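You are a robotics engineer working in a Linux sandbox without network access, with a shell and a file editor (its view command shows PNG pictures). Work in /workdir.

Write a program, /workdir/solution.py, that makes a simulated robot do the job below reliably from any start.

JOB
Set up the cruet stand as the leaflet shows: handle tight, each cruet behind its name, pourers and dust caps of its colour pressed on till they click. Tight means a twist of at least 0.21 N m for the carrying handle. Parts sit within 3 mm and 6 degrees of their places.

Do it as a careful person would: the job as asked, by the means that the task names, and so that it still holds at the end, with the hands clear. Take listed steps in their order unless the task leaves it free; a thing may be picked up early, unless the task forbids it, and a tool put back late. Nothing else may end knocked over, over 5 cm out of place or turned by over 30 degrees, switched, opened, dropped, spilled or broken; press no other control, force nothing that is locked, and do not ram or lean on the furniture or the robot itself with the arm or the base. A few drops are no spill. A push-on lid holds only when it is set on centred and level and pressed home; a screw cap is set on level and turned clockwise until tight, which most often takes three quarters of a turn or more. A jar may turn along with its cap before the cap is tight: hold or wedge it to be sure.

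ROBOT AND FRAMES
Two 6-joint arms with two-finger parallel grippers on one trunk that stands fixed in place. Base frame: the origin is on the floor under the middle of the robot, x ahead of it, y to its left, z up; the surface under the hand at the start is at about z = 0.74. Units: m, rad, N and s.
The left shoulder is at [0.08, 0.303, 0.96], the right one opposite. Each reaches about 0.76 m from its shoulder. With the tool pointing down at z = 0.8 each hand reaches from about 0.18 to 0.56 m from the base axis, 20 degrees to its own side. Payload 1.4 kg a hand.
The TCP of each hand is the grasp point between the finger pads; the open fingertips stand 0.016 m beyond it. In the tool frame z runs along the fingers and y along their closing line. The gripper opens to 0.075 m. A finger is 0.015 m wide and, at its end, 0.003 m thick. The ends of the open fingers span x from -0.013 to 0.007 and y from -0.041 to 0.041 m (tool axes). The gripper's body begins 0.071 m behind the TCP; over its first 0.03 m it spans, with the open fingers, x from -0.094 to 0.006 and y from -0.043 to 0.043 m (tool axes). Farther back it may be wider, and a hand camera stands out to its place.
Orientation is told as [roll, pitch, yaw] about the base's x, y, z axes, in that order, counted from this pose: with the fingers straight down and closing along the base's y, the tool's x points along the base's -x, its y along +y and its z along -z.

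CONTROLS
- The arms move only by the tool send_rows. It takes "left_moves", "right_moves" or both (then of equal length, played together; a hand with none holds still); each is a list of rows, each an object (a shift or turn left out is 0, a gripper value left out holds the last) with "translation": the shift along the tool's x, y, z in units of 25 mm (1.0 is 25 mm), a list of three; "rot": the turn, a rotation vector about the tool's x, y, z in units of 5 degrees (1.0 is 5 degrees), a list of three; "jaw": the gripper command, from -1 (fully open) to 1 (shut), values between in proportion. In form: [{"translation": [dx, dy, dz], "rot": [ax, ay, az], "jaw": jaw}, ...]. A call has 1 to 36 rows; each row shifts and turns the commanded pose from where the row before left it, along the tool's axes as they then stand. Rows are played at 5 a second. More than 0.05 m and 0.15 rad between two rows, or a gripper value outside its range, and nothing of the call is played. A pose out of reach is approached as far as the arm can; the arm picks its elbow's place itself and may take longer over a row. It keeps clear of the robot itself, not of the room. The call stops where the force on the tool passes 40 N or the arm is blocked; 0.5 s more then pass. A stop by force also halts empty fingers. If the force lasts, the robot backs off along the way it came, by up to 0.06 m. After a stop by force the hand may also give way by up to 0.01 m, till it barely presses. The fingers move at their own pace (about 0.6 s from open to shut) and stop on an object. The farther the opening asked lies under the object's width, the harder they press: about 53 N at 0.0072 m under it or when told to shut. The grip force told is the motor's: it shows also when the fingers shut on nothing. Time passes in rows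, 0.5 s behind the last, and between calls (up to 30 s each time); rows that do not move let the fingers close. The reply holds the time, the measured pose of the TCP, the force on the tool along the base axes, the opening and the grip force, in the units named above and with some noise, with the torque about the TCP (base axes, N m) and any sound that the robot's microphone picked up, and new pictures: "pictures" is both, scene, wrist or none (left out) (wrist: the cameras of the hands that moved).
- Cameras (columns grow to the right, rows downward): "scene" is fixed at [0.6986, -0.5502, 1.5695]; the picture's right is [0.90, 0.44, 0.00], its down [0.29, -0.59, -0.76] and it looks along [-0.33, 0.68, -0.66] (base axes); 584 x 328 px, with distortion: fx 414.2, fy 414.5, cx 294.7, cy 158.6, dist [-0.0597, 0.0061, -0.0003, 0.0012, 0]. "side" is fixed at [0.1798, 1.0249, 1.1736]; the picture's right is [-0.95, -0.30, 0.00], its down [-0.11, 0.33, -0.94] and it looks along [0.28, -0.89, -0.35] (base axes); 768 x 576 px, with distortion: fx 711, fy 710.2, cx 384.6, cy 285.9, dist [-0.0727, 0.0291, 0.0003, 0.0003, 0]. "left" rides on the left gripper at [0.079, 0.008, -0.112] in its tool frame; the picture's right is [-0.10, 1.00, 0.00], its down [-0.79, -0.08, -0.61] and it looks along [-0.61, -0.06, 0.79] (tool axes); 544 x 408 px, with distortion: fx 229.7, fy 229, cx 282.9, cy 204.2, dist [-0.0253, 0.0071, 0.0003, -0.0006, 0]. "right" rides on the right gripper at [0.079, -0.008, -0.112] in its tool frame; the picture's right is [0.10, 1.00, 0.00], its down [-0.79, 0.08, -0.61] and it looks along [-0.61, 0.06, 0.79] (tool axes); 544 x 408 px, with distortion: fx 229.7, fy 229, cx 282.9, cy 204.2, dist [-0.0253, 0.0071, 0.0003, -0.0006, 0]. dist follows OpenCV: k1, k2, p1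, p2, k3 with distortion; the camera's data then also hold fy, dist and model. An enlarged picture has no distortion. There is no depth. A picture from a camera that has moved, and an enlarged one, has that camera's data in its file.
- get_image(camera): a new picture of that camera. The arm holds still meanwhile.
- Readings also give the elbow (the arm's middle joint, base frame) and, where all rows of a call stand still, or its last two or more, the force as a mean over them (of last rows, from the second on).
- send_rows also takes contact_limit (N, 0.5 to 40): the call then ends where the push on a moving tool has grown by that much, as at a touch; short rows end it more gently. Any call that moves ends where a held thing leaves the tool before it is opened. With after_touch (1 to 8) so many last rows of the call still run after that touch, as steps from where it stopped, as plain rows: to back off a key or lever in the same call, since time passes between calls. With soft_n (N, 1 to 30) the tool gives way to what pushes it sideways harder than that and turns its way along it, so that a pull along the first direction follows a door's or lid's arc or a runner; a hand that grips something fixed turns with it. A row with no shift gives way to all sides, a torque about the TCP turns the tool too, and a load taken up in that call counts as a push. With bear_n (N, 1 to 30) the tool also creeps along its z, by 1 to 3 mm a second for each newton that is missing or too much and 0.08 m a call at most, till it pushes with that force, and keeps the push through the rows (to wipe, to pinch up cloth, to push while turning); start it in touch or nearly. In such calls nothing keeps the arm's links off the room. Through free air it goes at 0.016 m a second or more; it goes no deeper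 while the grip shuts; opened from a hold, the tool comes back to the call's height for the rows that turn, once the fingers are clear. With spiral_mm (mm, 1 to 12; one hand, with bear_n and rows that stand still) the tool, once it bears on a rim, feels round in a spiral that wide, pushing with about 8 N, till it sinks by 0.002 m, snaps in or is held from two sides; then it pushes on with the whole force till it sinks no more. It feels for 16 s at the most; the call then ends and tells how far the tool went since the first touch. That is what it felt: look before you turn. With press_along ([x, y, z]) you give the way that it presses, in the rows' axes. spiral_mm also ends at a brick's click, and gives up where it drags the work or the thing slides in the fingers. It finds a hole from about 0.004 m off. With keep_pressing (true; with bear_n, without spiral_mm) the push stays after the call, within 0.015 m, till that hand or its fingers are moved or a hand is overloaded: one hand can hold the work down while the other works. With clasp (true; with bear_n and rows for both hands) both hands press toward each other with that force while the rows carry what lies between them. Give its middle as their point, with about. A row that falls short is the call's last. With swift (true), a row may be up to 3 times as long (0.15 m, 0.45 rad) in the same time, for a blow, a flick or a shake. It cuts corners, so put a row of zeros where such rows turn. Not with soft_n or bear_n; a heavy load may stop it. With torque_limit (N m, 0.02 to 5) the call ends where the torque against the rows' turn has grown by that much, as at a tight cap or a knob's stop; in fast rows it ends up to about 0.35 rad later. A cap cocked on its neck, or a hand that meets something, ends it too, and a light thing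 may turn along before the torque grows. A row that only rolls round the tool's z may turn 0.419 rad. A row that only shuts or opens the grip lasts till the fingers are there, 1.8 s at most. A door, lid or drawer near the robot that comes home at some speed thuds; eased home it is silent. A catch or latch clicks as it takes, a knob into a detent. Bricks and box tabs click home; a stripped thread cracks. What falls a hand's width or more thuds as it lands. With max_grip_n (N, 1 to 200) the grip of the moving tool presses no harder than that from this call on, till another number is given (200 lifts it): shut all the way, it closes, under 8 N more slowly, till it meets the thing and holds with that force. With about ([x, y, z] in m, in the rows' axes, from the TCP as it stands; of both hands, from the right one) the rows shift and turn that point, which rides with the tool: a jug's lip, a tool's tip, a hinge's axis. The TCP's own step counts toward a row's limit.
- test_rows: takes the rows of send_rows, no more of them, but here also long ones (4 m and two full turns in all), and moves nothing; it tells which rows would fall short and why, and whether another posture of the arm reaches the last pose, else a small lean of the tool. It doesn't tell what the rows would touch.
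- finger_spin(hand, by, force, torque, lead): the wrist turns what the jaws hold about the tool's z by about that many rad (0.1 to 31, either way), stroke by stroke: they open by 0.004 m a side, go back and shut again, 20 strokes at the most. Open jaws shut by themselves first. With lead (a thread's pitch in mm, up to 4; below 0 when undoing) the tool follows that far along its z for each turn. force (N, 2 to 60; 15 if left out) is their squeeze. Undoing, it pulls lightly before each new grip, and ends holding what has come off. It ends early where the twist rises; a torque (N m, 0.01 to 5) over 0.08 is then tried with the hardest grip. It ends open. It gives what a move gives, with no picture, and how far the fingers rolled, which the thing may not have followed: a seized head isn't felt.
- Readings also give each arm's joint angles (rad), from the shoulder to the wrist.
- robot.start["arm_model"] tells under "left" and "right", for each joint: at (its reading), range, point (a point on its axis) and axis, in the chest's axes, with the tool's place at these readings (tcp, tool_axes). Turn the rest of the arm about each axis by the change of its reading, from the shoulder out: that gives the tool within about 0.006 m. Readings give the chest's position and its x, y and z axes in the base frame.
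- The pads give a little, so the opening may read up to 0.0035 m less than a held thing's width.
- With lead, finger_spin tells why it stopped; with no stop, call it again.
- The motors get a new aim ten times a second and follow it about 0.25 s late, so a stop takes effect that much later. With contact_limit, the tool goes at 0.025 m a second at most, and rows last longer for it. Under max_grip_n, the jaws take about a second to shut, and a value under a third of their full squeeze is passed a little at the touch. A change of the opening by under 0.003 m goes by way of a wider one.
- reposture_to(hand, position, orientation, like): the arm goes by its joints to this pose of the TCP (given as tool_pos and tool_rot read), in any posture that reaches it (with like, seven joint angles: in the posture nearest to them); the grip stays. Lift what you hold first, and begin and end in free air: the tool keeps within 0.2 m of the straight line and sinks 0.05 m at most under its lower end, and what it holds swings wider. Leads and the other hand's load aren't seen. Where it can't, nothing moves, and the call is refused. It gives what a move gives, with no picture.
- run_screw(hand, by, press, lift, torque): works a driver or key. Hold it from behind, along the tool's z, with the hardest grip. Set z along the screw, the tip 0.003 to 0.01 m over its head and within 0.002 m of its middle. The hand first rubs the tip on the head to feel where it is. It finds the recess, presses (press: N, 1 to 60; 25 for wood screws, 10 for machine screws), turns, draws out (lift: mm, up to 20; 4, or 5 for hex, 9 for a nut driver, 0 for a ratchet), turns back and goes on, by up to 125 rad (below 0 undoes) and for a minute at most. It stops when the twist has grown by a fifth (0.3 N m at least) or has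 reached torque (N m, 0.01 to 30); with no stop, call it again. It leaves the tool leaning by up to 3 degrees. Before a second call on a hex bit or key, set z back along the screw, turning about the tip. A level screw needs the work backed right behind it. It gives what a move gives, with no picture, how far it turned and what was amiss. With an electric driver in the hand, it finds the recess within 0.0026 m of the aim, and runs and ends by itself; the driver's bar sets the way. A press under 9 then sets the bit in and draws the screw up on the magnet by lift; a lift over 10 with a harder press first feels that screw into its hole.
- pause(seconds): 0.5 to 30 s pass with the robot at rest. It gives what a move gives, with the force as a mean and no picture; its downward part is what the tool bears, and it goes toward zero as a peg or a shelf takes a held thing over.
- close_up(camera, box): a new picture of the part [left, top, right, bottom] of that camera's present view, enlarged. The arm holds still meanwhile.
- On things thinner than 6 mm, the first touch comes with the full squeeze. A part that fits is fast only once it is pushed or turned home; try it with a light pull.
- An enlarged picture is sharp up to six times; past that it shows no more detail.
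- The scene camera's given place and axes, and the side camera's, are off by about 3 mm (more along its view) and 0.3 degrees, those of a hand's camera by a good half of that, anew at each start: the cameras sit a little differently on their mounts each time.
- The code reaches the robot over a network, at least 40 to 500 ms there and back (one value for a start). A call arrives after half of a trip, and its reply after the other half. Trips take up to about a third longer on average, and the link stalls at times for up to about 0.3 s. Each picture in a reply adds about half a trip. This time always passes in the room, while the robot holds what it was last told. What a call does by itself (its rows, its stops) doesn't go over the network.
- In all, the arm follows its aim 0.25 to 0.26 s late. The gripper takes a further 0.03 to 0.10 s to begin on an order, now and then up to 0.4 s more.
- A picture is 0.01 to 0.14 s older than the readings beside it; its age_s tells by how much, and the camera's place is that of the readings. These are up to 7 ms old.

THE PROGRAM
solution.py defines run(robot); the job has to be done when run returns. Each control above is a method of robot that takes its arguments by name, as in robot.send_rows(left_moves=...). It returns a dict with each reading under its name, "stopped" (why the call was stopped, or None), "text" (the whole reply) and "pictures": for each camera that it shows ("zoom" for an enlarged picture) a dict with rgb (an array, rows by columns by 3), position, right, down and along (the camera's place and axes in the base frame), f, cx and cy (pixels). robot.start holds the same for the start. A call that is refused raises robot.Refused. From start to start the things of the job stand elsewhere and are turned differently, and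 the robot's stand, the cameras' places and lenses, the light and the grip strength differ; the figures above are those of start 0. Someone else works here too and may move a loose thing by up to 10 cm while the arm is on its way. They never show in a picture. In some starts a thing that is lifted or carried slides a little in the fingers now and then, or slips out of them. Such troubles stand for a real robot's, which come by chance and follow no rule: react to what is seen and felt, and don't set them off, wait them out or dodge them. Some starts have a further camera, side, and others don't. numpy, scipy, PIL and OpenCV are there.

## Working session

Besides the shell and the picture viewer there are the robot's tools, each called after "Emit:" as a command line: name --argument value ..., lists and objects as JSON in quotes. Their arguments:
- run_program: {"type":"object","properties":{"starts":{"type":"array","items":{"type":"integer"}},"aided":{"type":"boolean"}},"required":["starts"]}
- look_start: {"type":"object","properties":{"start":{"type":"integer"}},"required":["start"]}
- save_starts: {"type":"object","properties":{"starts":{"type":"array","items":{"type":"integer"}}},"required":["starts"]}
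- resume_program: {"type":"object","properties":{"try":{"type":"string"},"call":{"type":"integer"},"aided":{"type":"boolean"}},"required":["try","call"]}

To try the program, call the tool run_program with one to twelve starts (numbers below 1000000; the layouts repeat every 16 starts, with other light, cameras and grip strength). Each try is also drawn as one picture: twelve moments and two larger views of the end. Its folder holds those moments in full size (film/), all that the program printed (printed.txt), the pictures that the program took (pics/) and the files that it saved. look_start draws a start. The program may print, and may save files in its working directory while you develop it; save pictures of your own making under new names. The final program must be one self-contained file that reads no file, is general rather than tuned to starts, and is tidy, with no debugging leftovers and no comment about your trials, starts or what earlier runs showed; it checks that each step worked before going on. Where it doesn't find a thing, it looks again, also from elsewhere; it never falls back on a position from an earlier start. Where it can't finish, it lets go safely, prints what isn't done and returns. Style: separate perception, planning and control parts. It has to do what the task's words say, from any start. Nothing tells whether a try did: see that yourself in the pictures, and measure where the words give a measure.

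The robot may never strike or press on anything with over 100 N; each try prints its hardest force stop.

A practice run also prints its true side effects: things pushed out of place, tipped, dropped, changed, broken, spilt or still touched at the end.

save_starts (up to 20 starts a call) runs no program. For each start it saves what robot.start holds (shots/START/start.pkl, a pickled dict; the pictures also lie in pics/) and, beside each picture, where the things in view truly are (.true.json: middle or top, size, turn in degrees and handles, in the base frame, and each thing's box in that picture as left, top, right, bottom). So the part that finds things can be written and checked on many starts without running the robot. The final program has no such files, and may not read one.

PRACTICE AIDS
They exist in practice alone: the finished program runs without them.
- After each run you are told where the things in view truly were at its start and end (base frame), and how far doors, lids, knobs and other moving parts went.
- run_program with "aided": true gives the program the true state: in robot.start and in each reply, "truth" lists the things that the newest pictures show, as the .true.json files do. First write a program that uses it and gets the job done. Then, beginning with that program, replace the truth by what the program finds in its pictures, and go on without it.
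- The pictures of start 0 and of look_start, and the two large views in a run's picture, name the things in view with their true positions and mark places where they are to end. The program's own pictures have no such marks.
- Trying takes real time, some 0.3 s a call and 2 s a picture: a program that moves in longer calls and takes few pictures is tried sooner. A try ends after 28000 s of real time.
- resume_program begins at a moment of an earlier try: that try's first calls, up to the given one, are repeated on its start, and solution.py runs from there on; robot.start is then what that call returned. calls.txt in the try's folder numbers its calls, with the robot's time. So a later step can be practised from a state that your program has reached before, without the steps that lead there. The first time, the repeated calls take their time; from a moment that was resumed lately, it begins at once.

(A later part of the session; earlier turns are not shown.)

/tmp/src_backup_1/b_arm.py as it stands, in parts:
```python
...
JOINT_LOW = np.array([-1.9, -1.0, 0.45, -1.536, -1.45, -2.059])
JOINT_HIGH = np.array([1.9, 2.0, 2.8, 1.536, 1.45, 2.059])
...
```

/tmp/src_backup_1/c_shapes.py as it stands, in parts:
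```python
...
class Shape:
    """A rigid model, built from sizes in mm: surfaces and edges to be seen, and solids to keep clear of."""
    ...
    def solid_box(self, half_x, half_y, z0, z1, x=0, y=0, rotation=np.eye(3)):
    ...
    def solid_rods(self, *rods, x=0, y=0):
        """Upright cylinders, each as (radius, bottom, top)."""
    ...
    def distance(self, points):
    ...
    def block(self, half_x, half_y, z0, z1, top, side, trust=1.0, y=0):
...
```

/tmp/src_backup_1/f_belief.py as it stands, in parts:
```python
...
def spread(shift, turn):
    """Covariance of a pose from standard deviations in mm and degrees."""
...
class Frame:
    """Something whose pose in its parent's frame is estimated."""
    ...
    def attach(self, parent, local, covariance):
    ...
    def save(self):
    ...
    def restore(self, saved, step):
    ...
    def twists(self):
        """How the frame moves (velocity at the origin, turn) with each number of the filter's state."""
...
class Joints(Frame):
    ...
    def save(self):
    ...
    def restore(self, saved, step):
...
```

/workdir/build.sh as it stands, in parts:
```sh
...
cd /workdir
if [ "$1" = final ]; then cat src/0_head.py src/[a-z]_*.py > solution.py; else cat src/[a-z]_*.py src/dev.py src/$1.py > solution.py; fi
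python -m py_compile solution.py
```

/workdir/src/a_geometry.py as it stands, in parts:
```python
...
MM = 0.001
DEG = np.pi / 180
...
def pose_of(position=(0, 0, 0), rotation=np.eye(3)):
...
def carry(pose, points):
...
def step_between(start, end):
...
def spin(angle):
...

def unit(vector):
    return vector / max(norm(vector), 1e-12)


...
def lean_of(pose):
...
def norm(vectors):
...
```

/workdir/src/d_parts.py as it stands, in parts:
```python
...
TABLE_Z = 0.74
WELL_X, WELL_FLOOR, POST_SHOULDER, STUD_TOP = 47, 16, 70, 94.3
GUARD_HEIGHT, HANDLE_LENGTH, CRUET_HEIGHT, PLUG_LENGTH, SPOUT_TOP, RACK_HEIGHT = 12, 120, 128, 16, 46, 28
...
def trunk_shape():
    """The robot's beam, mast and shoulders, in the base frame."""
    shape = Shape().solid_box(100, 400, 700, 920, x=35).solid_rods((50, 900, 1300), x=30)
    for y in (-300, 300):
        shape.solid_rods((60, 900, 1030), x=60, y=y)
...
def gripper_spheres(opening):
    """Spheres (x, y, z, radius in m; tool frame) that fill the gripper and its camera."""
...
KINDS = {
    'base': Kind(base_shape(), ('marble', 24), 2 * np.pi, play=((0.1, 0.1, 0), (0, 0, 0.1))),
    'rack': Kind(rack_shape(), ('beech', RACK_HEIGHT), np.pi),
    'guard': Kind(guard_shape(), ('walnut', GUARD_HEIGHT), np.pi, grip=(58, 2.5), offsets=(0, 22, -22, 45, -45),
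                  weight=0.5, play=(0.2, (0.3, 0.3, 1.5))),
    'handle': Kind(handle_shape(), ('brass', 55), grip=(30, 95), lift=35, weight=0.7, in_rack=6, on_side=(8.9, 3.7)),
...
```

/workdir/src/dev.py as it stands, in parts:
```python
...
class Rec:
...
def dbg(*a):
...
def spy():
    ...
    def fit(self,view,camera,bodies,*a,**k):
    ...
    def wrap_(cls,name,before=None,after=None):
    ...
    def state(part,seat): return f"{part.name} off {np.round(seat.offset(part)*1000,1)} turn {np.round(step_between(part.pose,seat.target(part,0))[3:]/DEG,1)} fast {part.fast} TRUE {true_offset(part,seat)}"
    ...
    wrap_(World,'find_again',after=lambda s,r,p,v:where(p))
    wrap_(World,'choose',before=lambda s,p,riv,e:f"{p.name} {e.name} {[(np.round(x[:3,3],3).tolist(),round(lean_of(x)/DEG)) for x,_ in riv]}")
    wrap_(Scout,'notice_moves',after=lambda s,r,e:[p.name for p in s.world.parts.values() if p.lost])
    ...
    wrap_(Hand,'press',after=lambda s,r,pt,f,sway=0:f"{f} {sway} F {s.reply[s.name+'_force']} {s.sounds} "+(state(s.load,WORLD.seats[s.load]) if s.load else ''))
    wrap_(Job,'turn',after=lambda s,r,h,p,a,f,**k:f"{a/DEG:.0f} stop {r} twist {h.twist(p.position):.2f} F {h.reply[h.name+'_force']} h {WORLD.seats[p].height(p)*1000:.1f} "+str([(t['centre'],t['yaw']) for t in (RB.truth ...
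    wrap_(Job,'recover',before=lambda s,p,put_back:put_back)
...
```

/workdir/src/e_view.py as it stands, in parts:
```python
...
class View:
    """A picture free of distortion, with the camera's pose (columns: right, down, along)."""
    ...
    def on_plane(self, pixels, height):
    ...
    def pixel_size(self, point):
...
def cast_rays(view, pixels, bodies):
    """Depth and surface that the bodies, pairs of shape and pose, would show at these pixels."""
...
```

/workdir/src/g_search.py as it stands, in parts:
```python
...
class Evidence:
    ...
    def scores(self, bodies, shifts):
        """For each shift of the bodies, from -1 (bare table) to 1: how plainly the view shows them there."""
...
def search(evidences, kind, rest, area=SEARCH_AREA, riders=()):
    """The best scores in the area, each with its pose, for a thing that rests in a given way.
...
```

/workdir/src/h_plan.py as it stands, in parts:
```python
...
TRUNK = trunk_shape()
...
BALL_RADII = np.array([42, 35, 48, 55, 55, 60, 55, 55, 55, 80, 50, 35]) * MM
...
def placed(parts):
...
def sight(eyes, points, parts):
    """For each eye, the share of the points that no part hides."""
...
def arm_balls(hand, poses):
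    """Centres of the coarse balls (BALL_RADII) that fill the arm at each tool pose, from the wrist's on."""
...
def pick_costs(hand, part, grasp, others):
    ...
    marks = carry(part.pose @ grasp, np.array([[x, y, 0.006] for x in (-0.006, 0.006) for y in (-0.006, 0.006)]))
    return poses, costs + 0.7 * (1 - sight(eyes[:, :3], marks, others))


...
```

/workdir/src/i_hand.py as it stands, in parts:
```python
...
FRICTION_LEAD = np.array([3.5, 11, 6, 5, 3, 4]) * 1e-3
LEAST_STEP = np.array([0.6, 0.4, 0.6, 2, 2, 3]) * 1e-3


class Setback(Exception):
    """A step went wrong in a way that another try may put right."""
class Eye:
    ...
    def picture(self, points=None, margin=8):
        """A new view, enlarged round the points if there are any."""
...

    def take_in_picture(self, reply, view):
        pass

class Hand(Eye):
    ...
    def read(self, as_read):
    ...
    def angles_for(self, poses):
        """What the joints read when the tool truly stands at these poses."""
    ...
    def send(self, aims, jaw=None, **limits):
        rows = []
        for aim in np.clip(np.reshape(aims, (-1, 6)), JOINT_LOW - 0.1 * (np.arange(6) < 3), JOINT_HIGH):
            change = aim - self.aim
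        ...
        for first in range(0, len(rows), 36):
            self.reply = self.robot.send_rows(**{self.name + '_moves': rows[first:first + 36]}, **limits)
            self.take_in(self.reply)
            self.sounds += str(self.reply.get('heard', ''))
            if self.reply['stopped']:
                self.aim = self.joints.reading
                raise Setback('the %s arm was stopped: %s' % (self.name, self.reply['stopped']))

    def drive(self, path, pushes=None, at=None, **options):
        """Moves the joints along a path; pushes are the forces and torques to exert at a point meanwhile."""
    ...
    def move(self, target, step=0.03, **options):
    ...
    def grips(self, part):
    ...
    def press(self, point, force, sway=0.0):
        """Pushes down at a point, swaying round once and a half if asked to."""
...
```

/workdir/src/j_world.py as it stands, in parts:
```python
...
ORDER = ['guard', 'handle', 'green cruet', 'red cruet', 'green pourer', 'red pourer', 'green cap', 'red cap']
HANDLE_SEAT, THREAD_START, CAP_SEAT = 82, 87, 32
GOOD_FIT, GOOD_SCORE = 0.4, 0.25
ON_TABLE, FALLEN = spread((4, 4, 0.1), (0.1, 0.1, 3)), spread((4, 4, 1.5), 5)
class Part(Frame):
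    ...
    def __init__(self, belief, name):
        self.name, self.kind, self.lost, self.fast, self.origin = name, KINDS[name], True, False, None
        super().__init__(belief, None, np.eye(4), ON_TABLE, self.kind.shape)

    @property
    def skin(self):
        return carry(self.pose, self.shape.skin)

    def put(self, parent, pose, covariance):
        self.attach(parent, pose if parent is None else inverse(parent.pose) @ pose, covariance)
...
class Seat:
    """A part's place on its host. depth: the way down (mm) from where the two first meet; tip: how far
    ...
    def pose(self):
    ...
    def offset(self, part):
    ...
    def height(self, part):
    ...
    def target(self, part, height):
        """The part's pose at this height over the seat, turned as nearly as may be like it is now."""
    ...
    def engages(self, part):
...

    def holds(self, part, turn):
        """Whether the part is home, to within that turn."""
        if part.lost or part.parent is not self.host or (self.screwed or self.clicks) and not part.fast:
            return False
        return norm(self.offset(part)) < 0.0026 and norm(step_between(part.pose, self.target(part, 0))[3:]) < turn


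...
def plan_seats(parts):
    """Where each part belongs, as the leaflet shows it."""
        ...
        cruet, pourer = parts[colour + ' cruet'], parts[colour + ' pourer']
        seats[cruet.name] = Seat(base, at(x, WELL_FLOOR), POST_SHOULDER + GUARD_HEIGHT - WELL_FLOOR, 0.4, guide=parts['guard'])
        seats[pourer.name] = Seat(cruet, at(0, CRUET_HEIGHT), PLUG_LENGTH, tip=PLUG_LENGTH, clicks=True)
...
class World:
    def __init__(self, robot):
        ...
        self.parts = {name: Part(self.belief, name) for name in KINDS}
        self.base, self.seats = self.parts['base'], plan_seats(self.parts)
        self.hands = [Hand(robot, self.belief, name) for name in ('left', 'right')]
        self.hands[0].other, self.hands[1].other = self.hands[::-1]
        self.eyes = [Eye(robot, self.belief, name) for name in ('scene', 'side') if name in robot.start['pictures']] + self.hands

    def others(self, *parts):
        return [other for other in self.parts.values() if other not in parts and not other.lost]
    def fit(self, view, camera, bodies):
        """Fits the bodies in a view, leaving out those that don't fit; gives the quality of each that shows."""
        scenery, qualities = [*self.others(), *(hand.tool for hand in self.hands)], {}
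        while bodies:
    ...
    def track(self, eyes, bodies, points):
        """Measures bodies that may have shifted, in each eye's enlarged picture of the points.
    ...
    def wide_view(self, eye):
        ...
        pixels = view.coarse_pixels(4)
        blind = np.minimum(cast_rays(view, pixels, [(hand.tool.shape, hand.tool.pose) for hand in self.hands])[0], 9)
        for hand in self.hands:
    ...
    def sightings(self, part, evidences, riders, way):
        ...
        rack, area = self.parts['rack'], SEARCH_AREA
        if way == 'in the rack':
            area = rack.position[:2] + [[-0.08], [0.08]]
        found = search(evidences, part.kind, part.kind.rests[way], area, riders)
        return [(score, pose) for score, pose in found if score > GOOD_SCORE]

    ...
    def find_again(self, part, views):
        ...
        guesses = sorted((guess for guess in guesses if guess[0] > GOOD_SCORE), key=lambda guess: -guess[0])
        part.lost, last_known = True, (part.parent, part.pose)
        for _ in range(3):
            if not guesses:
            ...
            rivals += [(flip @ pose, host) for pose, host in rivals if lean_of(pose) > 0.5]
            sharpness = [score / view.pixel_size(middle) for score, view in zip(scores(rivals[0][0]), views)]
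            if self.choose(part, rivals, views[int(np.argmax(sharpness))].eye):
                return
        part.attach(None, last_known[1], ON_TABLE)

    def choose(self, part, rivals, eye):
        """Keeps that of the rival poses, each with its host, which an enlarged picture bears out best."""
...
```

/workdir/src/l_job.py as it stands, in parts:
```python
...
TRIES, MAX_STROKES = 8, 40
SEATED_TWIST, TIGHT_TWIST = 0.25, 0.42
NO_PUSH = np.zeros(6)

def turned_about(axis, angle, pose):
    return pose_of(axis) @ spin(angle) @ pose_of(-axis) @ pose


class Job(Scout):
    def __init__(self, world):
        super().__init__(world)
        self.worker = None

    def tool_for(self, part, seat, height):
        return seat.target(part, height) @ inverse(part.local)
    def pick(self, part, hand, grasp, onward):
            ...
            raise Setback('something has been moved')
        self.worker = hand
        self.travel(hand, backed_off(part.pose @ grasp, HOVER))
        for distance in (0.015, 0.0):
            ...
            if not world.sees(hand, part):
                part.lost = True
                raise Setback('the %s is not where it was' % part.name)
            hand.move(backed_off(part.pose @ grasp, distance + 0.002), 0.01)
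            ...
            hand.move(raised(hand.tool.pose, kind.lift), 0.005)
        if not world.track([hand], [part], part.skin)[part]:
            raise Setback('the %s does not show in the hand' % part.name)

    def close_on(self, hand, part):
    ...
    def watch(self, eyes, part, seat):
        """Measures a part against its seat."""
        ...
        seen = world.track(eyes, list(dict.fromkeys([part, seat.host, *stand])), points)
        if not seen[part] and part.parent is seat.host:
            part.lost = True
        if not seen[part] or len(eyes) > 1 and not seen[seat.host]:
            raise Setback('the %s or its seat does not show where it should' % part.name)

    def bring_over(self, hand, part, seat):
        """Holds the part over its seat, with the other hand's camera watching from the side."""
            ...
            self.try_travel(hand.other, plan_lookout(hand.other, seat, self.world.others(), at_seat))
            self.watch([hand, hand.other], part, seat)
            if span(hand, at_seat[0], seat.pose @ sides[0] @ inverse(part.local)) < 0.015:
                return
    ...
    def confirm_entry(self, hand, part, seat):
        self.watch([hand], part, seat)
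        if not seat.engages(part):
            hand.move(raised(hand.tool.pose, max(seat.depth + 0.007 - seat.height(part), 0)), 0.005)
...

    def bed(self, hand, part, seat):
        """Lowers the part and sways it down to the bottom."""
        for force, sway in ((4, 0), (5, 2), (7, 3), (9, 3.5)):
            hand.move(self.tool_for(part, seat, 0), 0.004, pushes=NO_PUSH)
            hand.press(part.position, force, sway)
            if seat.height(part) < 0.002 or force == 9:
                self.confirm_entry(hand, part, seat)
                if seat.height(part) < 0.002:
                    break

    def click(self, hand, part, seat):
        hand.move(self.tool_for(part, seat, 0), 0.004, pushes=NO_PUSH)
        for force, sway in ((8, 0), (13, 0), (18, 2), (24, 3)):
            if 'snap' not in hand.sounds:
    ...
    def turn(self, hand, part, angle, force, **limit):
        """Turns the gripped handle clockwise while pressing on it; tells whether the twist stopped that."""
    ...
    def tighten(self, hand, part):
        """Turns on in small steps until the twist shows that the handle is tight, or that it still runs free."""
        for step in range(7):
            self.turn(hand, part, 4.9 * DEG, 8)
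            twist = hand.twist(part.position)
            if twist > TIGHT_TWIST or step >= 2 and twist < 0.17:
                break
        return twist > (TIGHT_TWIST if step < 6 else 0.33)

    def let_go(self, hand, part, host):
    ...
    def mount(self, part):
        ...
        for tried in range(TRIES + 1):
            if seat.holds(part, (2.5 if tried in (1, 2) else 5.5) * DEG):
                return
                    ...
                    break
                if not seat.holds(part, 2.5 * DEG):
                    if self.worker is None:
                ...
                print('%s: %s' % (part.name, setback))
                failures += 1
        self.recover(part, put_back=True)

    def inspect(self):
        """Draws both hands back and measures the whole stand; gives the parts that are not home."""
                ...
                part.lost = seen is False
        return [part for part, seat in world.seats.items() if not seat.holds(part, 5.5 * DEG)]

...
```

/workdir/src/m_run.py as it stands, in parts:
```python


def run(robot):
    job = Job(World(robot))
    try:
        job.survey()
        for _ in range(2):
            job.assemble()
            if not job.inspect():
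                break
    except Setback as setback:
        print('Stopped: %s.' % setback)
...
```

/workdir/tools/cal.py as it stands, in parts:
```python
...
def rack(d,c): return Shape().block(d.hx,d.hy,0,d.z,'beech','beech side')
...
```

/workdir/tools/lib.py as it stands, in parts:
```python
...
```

Emit:
run_program --starts '[1,2,4]' --aided true

```text
start 1: the program ran to its end; ended at 185 s after 450 calls; force stops 0; side effects: none; picture: runs/012_start1/film.png
truly, at the start (base frame, m): marble base middle [0.399, 0.166, 0.787], turned 47.0 degrees; walnut guard middle [0.376, -0.017, 0.746], turned -168.0 degrees; oil cruet middle [0.557, 0.09, 0.804], turned -79.0 degrees; vinegar cruet middle [0.569, 0.206, 0.804], turned -50.0 degrees; carrying handle middle [0.507, -0.267, 0.806], turned -115.0 degrees; green pourer middle [0.533, -0.212, 0.783], turned -115.0 degrees; green dust cap middle [0.42, -0.142, 0.751], turned -15.0 degrees; red pourer middle [0.557, -0.16, 0.783], turned -115.0 degrees; red dust cap middle [0.386, -0.222, 0.751], turned -103.0 degrees; long dark slat middle [0.325, -0.548, 0.749], turned -90.0 degrees; green name slat middle [0.38, -0.548, 0.749], turned -90.0 degrees; long dark slat middle [0.435, -0.548, 0.749], turned -90.0 degrees; long dark slat middle [0.49, -0.548, 0.749], turned -90.0 degrees; long pale slat middle [0.545, -0.548, 0.749], turned -90.0 degrees; floor board middle [0.325, -0.773, 0.747], turned -90.0 degrees; floor board middle [0.387, -0.773, 0.747], turned -90.0 degrees
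truly, at the end (base frame, m): marble base middle [0.399, 0.166, 0.787], turned 47.0 degrees; walnut guard middle [0.376, -0.017, 0.746], turned -168.0 degrees; oil cruet middle [0.557, 0.09, 0.804], turned -79.0 degrees; vinegar cruet middle [0.569, 0.206, 0.804], turned -50.0 degrees; carrying handle middle [0.507, -0.267, 0.806], turned -115.0 degrees; green pourer middle [0.533, -0.212, 0.783], turned -115.0 degrees; green dust cap middle [0.42, -0.142, 0.751], turned -15.0 degrees; red pourer middle [0.557, -0.16, 0.783], turned -115.0 degrees; red dust cap middle [0.386, -0.222, 0.751], turned -103.0 degrees; long dark slat middle [0.325, -0.548, 0.749], turned -90.0 degrees; green name slat middle [0.38, -0.548, 0.749], turned -90.0 degrees; long dark slat middle [0.435, -0.548, 0.749], turned -90.0 degrees; long dark slat middle [0.49, -0.548, 0.749], turned -90.0 degrees; long pale slat middle [0.545, -0.548, 0.749], turned -90.0 degrees; floor board middle [0.325, -0.773, 0.747], turned -90.0 degrees; floor board middle [0.387, -0.773, 0.747], turned -90.0 degrees

start 2: the program ran to its end; ended at 56 s after 450 calls; force stops 0; side effects: none; picture: runs/012_start2/film.png
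truly, at the start (base frame, m): marble base middle [0.4, 0.064, 0.787], turned -90.0 degrees; walnut guard middle [0.28, 0.22, 0.746], turned -173.0 degrees; oil cruet middle [0.478, 0.227, 0.804], turned -35.0 degrees; vinegar cruet middle [0.288, 0.3, 0.804], turned 173.0 degrees; carrying handle middle [0.451, -0.207, 0.806], turned -93.0 degrees; green pourer middle [0.455, -0.147, 0.783], turned -93.0 degrees; green dust cap middle [0.306, 0.008, 0.751], turned -60.0 degrees; red pourer middle [0.458, -0.089, 0.783], turned -93.0 degrees; red dust cap middle [0.303, -0.106, 0.751], turned -87.0 degrees; peg block middle [0.454, -0.149, 0.754], turned -93.0 degrees; leaflet middle [0.642, 0.117, 0.873], turned -93.0 degrees
truly, at the end (base frame, m): marble base middle [0.4, 0.064, 0.787], turned -90.0 degrees; walnut guard middle [0.28, 0.22, 0.746], turned -173.0 degrees; oil cruet middle [0.478, 0.227, 0.804], turned -35.0 degrees; vinegar cruet middle [0.288, 0.3, 0.804], turned 173.0 degrees; carrying handle middle [0.451, -0.207, 0.806], turned -93.0 degrees; green pourer middle [0.455, -0.147, 0.783], turned -93.0 degrees; green dust cap middle [0.306, 0.008, 0.751], turned -60.0 degrees; red pourer middle [0.458, -0.089, 0.783], turned -93.0 degrees; red dust cap middle [0.303, -0.106, 0.751], turned -87.0 degrees; peg block middle [0.454, -0.149, 0.754], turned -93.0 degrees; leaflet middle [0.642, 0.117, 0.873], turned -93.0 degrees

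start 4: the program ran to its end; ended at 101 s after 450 calls; force stops 0; side effects: none; picture: runs/012_start4/film.png
truly, at the start (base frame, m): marble base middle [0.269, 0.062, 0.787], turned 169.0 degrees; walnut guard middle [0.238, -0.159, 0.746], turned 65.0 degrees; oil cruet middle [0.436, 0.039, 0.804], turned -7.0 degrees; vinegar cruet middle [0.43, 0.157, 0.804], turned -85.0 degrees; carrying handle middle [0.42, -0.293, 0.806], turned -109.0 degrees; green pourer middle [0.439, -0.236, 0.783], turned -109.0 degrees; green dust cap middle [0.338, -0.06, 0.751], turned -118.0 degrees; red pourer middle [0.458, -0.181, 0.783], turned -109.0 degrees; red dust cap middle [0.329, -0.225, 0.751], turned -121.0 degrees; peg block middle [0.438, -0.238, 0.754], turned -109.0 degrees; long dark slat middle [0.335, -0.548, 0.749], turned -90.0 degrees; long dark slat middle [0.39, -0.548, 0.749], turned -90.0 degrees; green name slat middle [0.28, -0.548, 0.749], turned -90.0 degrees; leaflet middle [0.611, 0.14, 0.873], turned -87.0 degrees; long pale slat middle [0.445, -0.548, 0.749], turned -90.0 degrees; long dark slat middle [0.225, -0.548, 0.749], turned -90.0 degrees
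truly, at the end (base frame, m): marble base middle [0.269, 0.062, 0.787], turned 169.0 degrees; walnut guard middle [0.238, -0.159, 0.746], turned 65.0 degrees; oil cruet middle [0.436, 0.039, 0.804], turned -7.0 degrees; vinegar cruet middle [0.43, 0.157, 0.804], turned -85.0 degrees; carrying handle middle [0.42, -0.293, 0.806], turned -109.0 degrees; green pourer middle [0.439, -0.236, 0.783], turned -109.0 degrees; green dust cap middle [0.338, -0.06, 0.751], turned -118.0 degrees; red pourer middle [0.458, -0.181, 0.783], turned -109.0 degrees; red dust cap middle [0.329, -0.225, 0.751], turned -121.0 degrees; peg block middle [0.438, -0.238, 0.754], turned -109.0 degrees; long dark slat middle [0.335, -0.548, 0.749], turned -90.0 degrees; long dark slat middle [0.39, -0.548, 0.749], turned -90.0 degrees; leaflet middle [0.611, 0.14, 0.873], turned -87.0 degrees; green name slat middle [0.28, -0.548, 0.749], turned -90.0 degrees; long pale slat middle [0.445, -0.548, 0.749], turned -90.0 degrees; long dark slat middle [0.225, -0.548, 0.749], turned -90.0 degrees
```

```bash
cd /workdir/tools && cat > probe.py <<'E'
from lib import *
import collections,re
D=[]; C=collections.Counter()
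for s in (1,2,4):
    W=World(NS(start=load(s)))
    for name,P,t in pickle.load(open(f'/workdir/runs/012_start{s}/probe.pkl','rb')):
        h=W.hands[name=='right']
        C[re.sub(r'[-\d.]+','#',t)[:160]]+=1
        body3=bool(re.search(r"row 3: the arm would meet the robot",t)); other=('row 1' in t or 'row 2' in t) or ('row 3' in t and not body3)
        if other: continue
        sp=gripper_spheres(75); g=carry(P,sp[:,:3]); b=arm_balls(h,P[None])[0]
        dg=TRUNK.distance(g)-sp[:,3]; db=TRUNK.distance(b)-BALL_RADII
        D.append((body3,dg.min(),db[:3].min(),db[3:6].min(),*sp[dg.argmin(),:3],*g[dg.argmin()],*P[:3,3]))
for k,v in C.most_common(8): print(v,k)
D=np.array(D); np.set_printoptions(precision=3)
m=np.minimum(D[:,1],D[:,2])
for lo in np.arange(-.02,.06,.005):
    k=(m>=lo)&(m<lo+.005); print(f'{lo:.3f}',k.sum(),D[k,0].sum())
print(D[(D[:,0]>0)][np.argsort(-m[D[:,0]>0])][:25])
print(D[(D[:,0]==0)][np.argsort(m[D[:,0]==0])][:12])
E
python probe.py
```

```text
778 every row is in reach
82 left hand would fall short: row # (row #: the arm would meet the robot's body; short by # m and # rad; no clear posture reaches the last pose from here; it does
70 left hand would fall short: row #, # (row #: joint # at its end (# is at the shoulder); short by # m and # rad; another posture of the arm reaches the last pose
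57 right hand would fall short: row # (row #: the arm would meet the robot's body; short by # m and # rad; no clear posture reaches the last pose from here; it doe
47 right hand would fall short: row #, # (row #: the arm would meet the other arm; short by # m and # rad; no clear posture reaches the last pose from here; it doe
46 right hand would fall short: row # (row #: joint # at its end (# is at the shoulder); short by # m and # rad; another posture of the arm reaches the last pose)
43 left hand would fall short: row # (row #: joint # at its end (# is at the shoulder); short by # m and # rad; another posture of the arm reaches the last pose)
40 right hand would fall short: row #, # (row #: joint # at its end (# is at the shoulder); short by # m and # rad; another posture of the arm reaches the last pos
-0.020 1 1.0
-0.015 19 11.0
-0.010 38 17.0
-0.005 38 19.0
0.000 43 19.0
0.005 65 29.0
0.010 54 18.0
0.015 71 17.0
0.020 53 17.0
0.025 78 10.0
0.030 69 2.0
0.035 61 2.0
0.040 67 0.0
0.045 45 0.0
0.050 78 0.0
0.055 77 0.0
[[ 1.     0.04   0.051  0.084 -0.02   0.06  -0.069  0.167  0.426  0.824  0.189  0.491  0.76 ]
 [ 1.     0.039  0.038  0.068  0.005  0.06  -0.069  0.164  0.428  0.823  0.195  0.487  0.76 ]
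 [ 1.     0.035  0.037  0.067 -0.032  0.06  -0.069  0.151  0.432  0.849  0.205  0.474  0.78 ]
 [ 1.     0.034  0.033  0.081 -0.057 -0.06  -0.069  0.167 -0.414  0.805  0.256 -0.375  0.76 ]
 [ 1.     0.03   0.053  0.069 -0.02   0.06  -0.069  0.163 -0.413  0.879  0.217 -0.439  0.807]
 [ 1.     0.03   0.05   0.068 -0.032  0.06  -0.057  0.16   0.417  0.87   0.226  0.434  0.812]
 [ 1.     0.028  0.049  0.08   0.005  0.06  -0.057  0.164 -0.305  0.813  0.218 -0.341  0.76 ]
 [ 1.     0.027  0.087  0.11   0.005  0.054 -0.037  0.147  0.426  0.814  0.201  0.441  0.78 ]
 [ 1.     0.027  0.061  0.09   0.005 -0.06  -0.057  0.153 -0.421  0.814  0.206 -0.456  0.76 ]
 [ 1.     0.026  0.049  0.079  0.005 -0.06  -0.057  0.162  0.073  0.817  0.221  0.089  0.76 ]
 [ 1.     0.026  0.043  0.06   0.005 -0.06  -0.069  0.162 -0.398  0.849  0.223 -0.393  0.78 ]
 [ 1.     0.026  0.036  0.029 -0.02   0.06  -0.057  0.161  0.406  0.848  0.218  0.435  0.791]
 [ 1.     0.026  0.027  0.038 -0.106  0.06  -0.057  0.162  0.395  0.875  0.223  0.36   0.76 ]
 [ 1.     0.025  0.053  0.085 -0.069 -0.06  -0.069  0.146  0.424  0.877  0.175  0.477  0.78 ]
 [ 1.     0.025  0.043  0.074 -0.057 -0.06  -0.057  0.151  0.42   0.852  0.168  0.489  0.78 ]
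 [ 1.     0.024  0.056  0.103 -0.106  0.06  -0.057  0.16  -0.027  0.835  0.25  -0.094  0.76 ]
 [ 1.     0.024  0.031  0.093  0.086  0.008 -0.122  0.177  0.076  0.8    0.278  0.185  0.78 ]
 [ 1.     0.025  0.024  0.066 -0.094  0.06  -0.057  0.16   0.409  0.793  0.262  0.338  0.78 ]
 [ 1.     0.028  0.023  0.065  0.005  0.06  -0.069  0.143  0.428  0.814  0.143  0.502  0.76 ]
 [ 1.     0.023  0.111  0.125  0.005 -0.04   0.015  0.156 -0.412  0.77   0.195 -0.396  0.78 ]
 [ 1.     0.023  0.085  0.099  0.086 -0.008 -0.122  0.176 -0.097  0.851  0.308 -0.099  0.78 ]
 [ 1.     0.023  0.066  0.08  -0.101 -0.057 -0.046  0.159  0.013  0.871  0.212 -0.009  0.76 ]
 [ 1.     0.022  0.032  0.054 -0.106  0.06  -0.057  0.158 -0.07   0.878  0.209 -0.03   0.76 ]
 [ 1.     0.022  0.065  0.055  0.086 -0.008 -0.122  0.175 -0.157  0.84   0.302 -0.208  0.78 ]
 [ 1.     0.022  0.031  0.079 -0.044 -0.06  -0.057  0.149 -0.418  0.795  0.237 -0.418  0.76 ]]
[[ 0.    -0.014  0.075  0.09   0.086  0.008 -0.122  0.136  0.079  0.924  0.275  0.133  0.92 ]
 [ 0.    -0.013 -0.008  0.059 -0.044  0.    -0.19   0.096 -0.027  1.136  0.191  0.104  1.027]
 [ 0.    -0.013  0.064  0.051  0.086  0.008 -0.122  0.14  -0.38   0.88   0.251 -0.384  0.78 ]
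 [ 0.     0.006 -0.013  0.017 -0.044  0.    -0.19   0.175 -0.082  0.906  0.268 -0.198  0.78 ]
 [ 0.    -0.012  0.037  0.04   0.086  0.008 -0.122  0.137  0.387  0.926  0.171  0.533  0.92 ]
 [ 0.    -0.011  0.041  0.029  0.086  0.008 -0.122  0.142 -0.17   0.883  0.289 -0.163  0.86 ]
 [ 0.     0.01  -0.011  0.028 -0.044  0.    -0.19   0.179 -0.041  0.897  0.277 -0.14   0.76 ]
 [ 0.    -0.01   0.054  0.091  0.086  0.008 -0.122  0.103 -0.408  0.892  0.154 -0.456  0.76 ]
 [ 0.    -0.01   0.038  0.062  0.086 -0.008 -0.122  0.058  0.051  0.991  0.189  0.047  0.92 ]
 [ 0.    -0.01   0.04   0.031 -0.007 -0.04   0.015  0.126 -0.044  0.909  0.168 -0.044  0.92 ]
 [ 0.    -0.01   0.063  0.048  0.005  0.04   0.015  0.126  0.03   0.91   0.167  0.03   0.92 ]
 [ 0.     0.003 -0.009  0.071 -0.044  0.    -0.19   0.088 -0.065  1.2    0.166 -0.038  1.023]]
```

```bash
cd /workdir/tools && python - <<'E'
from lib import *
run='011_start4'
L=pickle.load(open(f'/workdir/runs/{run}/log.pkl','rb')); M=meta(run)
for i in (243,255,233,237):
    if i not in M: continue
    v=View(L[i][2]['pictures']['zoom']); v.pose=M[i]['camera']; print(i,v.pose[:3,3]*1000,v.size)
    s=v.size[1]/480
    px={243:[(0,217),(460,85)],255:[(0,198),(600,58)]}.get(i)
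    if px:
        for z in (.86,.88,.9,.92): print('  ',z,(v.on_plane(np.array(px)*s,z)*1000).round(0).tolist())
E
```

```text
243 [ 97.29  88.48 949.46] [544 410]
   0.86 [[159.0, 12.0, 860.0], [158.0, 98.0, 860.0]]
   0.88 [[145.0, 29.0, 880.0], [144.0, 96.0, 880.0]]
   0.9 [[131.0, 46.0, 900.0], [131.0, 94.0, 900.0]]
   0.92 [[118.0, 63.0, 920.0], [117.0, 92.0, 920.0]]
255 [ 88.25  91.92 992.31] [544 410]
   0.86 [[158.0, 6.0, 860.0], [165.0, 126.0, 860.0]]
   0.88 [[148.0, 19.0, 880.0], [154.0, 121.0, 880.0]]
   0.9 [[137.0, 32.0, 900.0], [142.0, 116.0, 900.0]]
   0.92 [[126.0, 45.0, 920.0], [130.0, 111.0, 920.0]]
233 [  96.54   87.54 1031.94] [544 410]
237 [  97.21   89.99 1019.62] [544 410]
```

```bash
cd /workdir && cp -r src /tmp/src_backup_2 && cd tools && python - <<'E'
from ed import *
sub('src/d_parts.py',[
("""    shape = Shape().solid_box(100, 400, 700, 920, x=35).solid_rods((50, 900, 1300), x=30)
""","""    shape = Shape().block(160, 420, 700, 860, 'gripper', 'gripper').solid_box(163, 432, 700, 885)
    shape.solid_box(100, 400, 885, 920, x=35).solid_rods((50, 900, 1300), x=30)
"""),
("WELL_X, WELL_FLOOR, POST_SHOULDER, STUD_TOP = 47, 16, 70, 94.3","WELL_X, WELL_FLOOR, POST_SHOULDER, STUD_TOP = 47, 16, 70, 94.3"),
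])
sub('src/i_hand.py',[
("np.clip(np.reshape(aims, (-1, 6)), JOINT_LOW - 0.1 * (np.arange(6) < 3), JOINT_HIGH)","np.clip(np.reshape(aims, (-1, 6)), JOINT_LOW - AIM_SLACK, JOINT_HIGH + AIM_SLACK)"),
("LEAST_STEP = np.array([0.6, 0.4, 0.6, 2, 2, 3]) * 1e-3\n","LEAST_STEP = np.array([0.6, 0.4, 0.6, 2, 2, 3]) * 1e-3\nAIM_SLACK = np.array([0.1, 0.1, 0.1, -0.02, -0.02, -0.02])\n"),
("""            self.reply = self.robot.send_rows(**{self.name + '_moves': rows[first:first + 36]}, **limits)
""","""            try:
                self.reply = self.robot.send_rows(**{self.name + '_moves': rows[first:first + 36]}, **limits)
            except self.robot.Refused as refusal:
                self.aim = self.joints.reading + self.bias + self.heading * self.friction
                raise Setback('a move was refused: %s' % refusal)
"""),
("""                raise Setback('the %s arm was stopped: %s' % (self.name, self.reply['stopped']))
""","""                raise Setback(self.reply['stopped'])
            if 'out of reach' in self.reply['text']:
                self.aim = self.joints.reading + self.bias + self.heading * self.friction
                raise Setback('the %s arm fell short' % self.name)
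"""),
("""    def take_in_picture(self, reply, view):
        self.sounds""","""    def wiggle(self, point, force, angle):
        \"\"\"Pushes down at a point while turning to and fro about the upright through it.\"\"\"
        turns = angle * np.array([0.5, 1, 0.5, 0, -0.5, -1, -0.5, 0] * 2)
        path = self.angles_for(np.array([turned_about(point, turn, self.tool.pose) for turn in turns]))
        self.drive(path, (0, 0, -force, 0, 0, 0), point)

    def take_in_picture(self, reply, view):
        self.sounds"""),
])
sub('src/a_geometry.py',[("def unit(vector):","def turned_about(axis, angle, pose):\n    \"\"\"The pose turned about the upright through a point.\"\"\"\n    return pose_of(axis) @ spin(angle) @ pose_of(-axis) @ pose\n\n\ndef unit(vector):")])
sub('src/h_plan.py',[
("""    return poses, costs + 0.7 * (1 - sight(eyes[:, :3], marks, others))
""","""    for failed in (pose for user, pose in part.failed_grasps if user is hand):
        costs += 0.8 * np.exp(-(norm((poses - failed)[:, :3, :3].reshape(-1, 9)) / 0.8) ** 2)
    return poses, costs + 0.7 * (1 - sight(eyes[:, :3], marks, others))
"""),
])
sub('src/j_world.py',[
("HANDLE_SEAT, THREAD_START, CAP_SEAT = 82, 87, 32","HANDLE_SEAT, THREAD_START, CRUET_SEAT, CAP_SEAT = 82, 87, 17.2, 32"),
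("Seat(base, at(x, WELL_FLOOR), POST_SHOULDER + GUARD_HEIGHT - WELL_FLOOR, 0.4, guide=parts['guard'])","Seat(base, at(x, CRUET_SEAT), HANDLE_SEAT - CRUET_SEAT, 0.4, guide=parts['guard'])"),
("""        self.name, self.kind, self.lost, self.fast, self.origin = name, KINDS[name], True, False, None
""","""        self.name, self.kind, self.lost, self.fast = name, KINDS[name], True, False
        self.origin, self.failed_grasps = None, []
"""),
("""    def holds(self, part, turn):
        \"\"\"Whether the part is home, to within that turn.\"\"\"
""","""    def holds(self, part, snugly=False):
        \"\"\"Whether the part is home: within the job's bounds or, snugly, well within them.\"\"\"
"""),
("""        return norm(self.offset(part)) < 0.0026 and norm(step_between(part.pose, self.target(part, 0))[3:]) < turn
""","""        turn = norm(step_between(part.pose, self.target(part, 0))[3:])
        if snugly and not part.fast and (self.height(part) > 1.4 * MM or turn > 2.5 * DEG):
            return False
        return norm(self.offset(part)) < 2.8 * MM and turn < 5.5 * DEG
"""),
("        self.base, self.seats = self.parts['base'], plan_seats(self.parts)\n","        self.base, self.seats = self.parts['base'], plan_seats(self.parts)\n        self.trunk = Frame(self.belief, None, np.eye(4), spread(0, 0), TRUNK)\n"),
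("[*self.others(), *(hand.tool for hand in self.hands)], {}","[*self.others(), *self.robot_parts], {}"),
("    def others(self, *parts):","    @property\n    def robot_parts(self):\n        return [self.trunk, *(hand.tool for hand in self.hands)]\n\n    def others(self, *parts):"),
("cast_rays(view, pixels, [(hand.tool.shape, hand.tool.pose) for hand in self.hands])","cast_rays(view, pixels, placed(self.robot_parts))"),
("""        if way == 'in the rack':
""","""        if way == 'in the rack':
            if rack.lost:
                return []
"""),
("        part.lost, last_known = True, (part.parent, part.pose)\n","        part.lost = True\n"),
("""            sharpness = [score / view.pixel_size(middle) for score, view in zip(scores(rivals[0][0]), views)]
            if self.choose(part, rivals, views[int(np.argmax(sharpness))].eye):
                return
        part.attach(None, last_known[1], ON_TABLE)
""","""            plainness = np.max([scores(pose) for pose, _ in rivals], axis=0)
            sharpness = [(score - 0.08) / view.pixel_size(middle) for score, view in zip(plainness, views)]
            best = np.argsort(sharpness)[::-1]
            if self.choose(part, rivals, [views[index].eye for index in best[:2] if sharpness[index] > 0 or index == best[0]]):
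                return
"""),
])
between('src/j_world.py',"    def choose(self",None,'''    def choose(self, part, rivals, eyes):
        """Keeps that of the rival poses, each with its host, which the eyes' enlarged pictures bear out best."""
        points = np.vstack([carry(pose, part.shape.skin) for pose, _ in rivals])
        views = {eye: eye.picture(points, 12) for eye in eyes}
        outcomes, before = [], self.belief.save()
        for pose, host in rivals:
            self.belief.restore(before)
            part.put(host, pose, ON_TABLE if host is None and lean_of(pose) < 0.5 else FALLEN)
            qualities = [self.fit(view, eye.camera, [part]).get(part, 0) for eye, view in views.items()]
            outcomes.append((sum(qualities), qualities[0], host, self.belief.save()))
        _, quality, part.parent, after = max(outcomes, key=lambda outcome: outcome[0])
        self.belief.restore(after)
        part.lost = quality < GOOD_FIT
        return not part.lost
''')
sub('src/l_job.py',[
("""def turned_about(axis, angle, pose):
    return pose_of(axis) @ spin(angle) @ pose_of(-axis) @ pose


""",""),
("SEATED_TWIST, TIGHT_TWIST = 0.25, 0.42","FREE_TWIST, SEATED_TWIST, TIGHT_TWIST = 0.17, 0.25, 0.45"),
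("""        self.worker = None

    def tool_for""","""        self.worker = self.last_grasp = None

    def tool_for"""),
("""        self.worker = hand
        self.travel""","""        self.worker, self.last_grasp = hand, (hand, part.pose @ grasp)
        self.travel"""),
("""        if not world.track([hand], [part], part.skin)[part]:
            raise Setback('the %s does not show in the hand' % part.name)
""","""            if not hand.grips(part) or not world.track([hand], [part], part.skin)[part]:
                raise Setback('the %s does not show in the hand' % part.name)
"""),
("""        if not seen[part] and part.parent is seat.host:
            part.lost = True
        if not seen[part] or len(eyes) > 1 and not seen[seat.host]:
            raise Setback('the %s or its seat does not show where it should' % part.name)
""","""        if not seen[part] and part.parent is seat.host:
            part.lost = True
        hosts = stand if seat.host is world.base else [seat.host]
        if not seen[part] or len(eyes) > 1 and not any(seen[host] for host in hosts):
            raise Setback('the %s or its seat does not show where it should' % part.name)
"""),
("""        self.watch([hand], part, seat)
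        if not seat.engages(part):""","""        self.watch([hand, hand.other], part, seat)
        if not seat.engages(part):"""),
("""        for step in range(7):
            self.turn(hand, part, 4.9 * DEG, 8)
            twist = hand.twist(part.position)
            if twist > TIGHT_TWIST or step >= 2 and twist < 0.17:
                break
        return twist > (TIGHT_TWIST if step < 6 else 0.33)
""","""        twists = []
        for angle in (4.9, 4.9, 4.9, 5.5, 6, 7, 8):
            self.turn(hand, part, angle * DEG, 8)
            twists.append(hand.twist(part.position))
            if twists[-1] > TIGHT_TWIST or len(twists) > 2 and twists[-1] < FREE_TWIST:
                return twists[-1] > TIGHT_TWIST
        return np.median(twists[-3:]) > 0.38
"""),
("seat.holds(part, (2.5 if tried in (1, 2) else 5.5) * DEG)","seat.holds(part, snugly=tried in (1, 2))"),
("seat.holds(part, 2.5 * DEG)","seat.holds(part, snugly=True)"),
("seat.holds(part, 5.5 * DEG)","seat.holds(part)"),
(".holds(part, 5.5 * DEG)",".holds(part)"),
("""                failures += 1
""","""                failures += 1
                if self.worker is not None:
                    part.failed_grasps.append(self.last_grasp)
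"""),
])
between('src/l_job.py','    def bed(self','    def click(self','''    def bed(self, hand, part, seat):
        """Lowers the part and works it down to the bottom."""
        for force, sway in ((4, 0), (3, 0), (4, 3), (6, 3), (9, 3.5)):
            hand.move(self.tool_for(part, seat, 0), 0.004, pushes=NO_PUSH)
            if (force, sway) != (4, 0):
                hand.wiggle(part.position, force, (3 if part.kind.symmetry else 9) * DEG)
            hand.press(part.position, force, sway)
            if seat.height(part) < 0.004 or force == 9:
                self.confirm_entry(hand, part, seat)
                if seat.height(part) < 1.2 * MM:
                    break

''')
sub('src/m_run.py',[("seat.holds(part, 5.5 * DEG)","seat.holds(part)")])
sub('src/dev.py',[("{p.name} {e.name} {[","{p.name} {[x.name for x in e]} {["),
("    wrap_(Job,'turn'","    wrap_(Hand,'wiggle',after=lambda s,r,pt,f,a:f\"{f} \"+(state(s.load,WORLD.seats[s.load]) if s.load else ''))\n    wrap_(Job,'turn'")])
E
cd .. && cat > tools/summ.py <<'E'
import sys,glob,re
for d in sorted(glob.glob(f'/workdir/runs/{sys.argv[1]}_start*'),key=lambda d:int(d.split('start')[1])):
    try: T=open(d+'/dbg.txt').read().split('\n')
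    except: continue
    print('==',d.split('/')[-1],T[-2][:8], 'strokes',sum(bool(re.search(r'turn -> \d\d',l)) for l in T),'twists',[re.search(r'twist (\S+)',l)[1] for l in T if re.search(r'turn -> \d ',l)])
    cur=''
    for l in T:
        if '=====' in l: cur=l.split('===== ')[1]
        if 'SETBACK' in l and 'torque' not in l: print('   ',cur,'|',l[:130])
        m=re.search(r'insert -> (.*?) off \[(.*?)\] turn \[(.*?)\].*TRUE \(\[(.*?)\], (\d+)',l)
        if m:
            t=[float(x) for x in m[4].split(',')]; e=[float(x) for x in m[2].split()]
            if max(map(abs,t))>1.9 or abs(t[2])>.5 or int(m[5])>1 or abs(e[2])>.9: print('   ',l[:150])
        if 'inspect' in l and '[]' not in l: print('   ',l)
    print('    wiggles',sum('wiggle' in l for l in T))
E
./build.sh full
```

```text
(no output)
```

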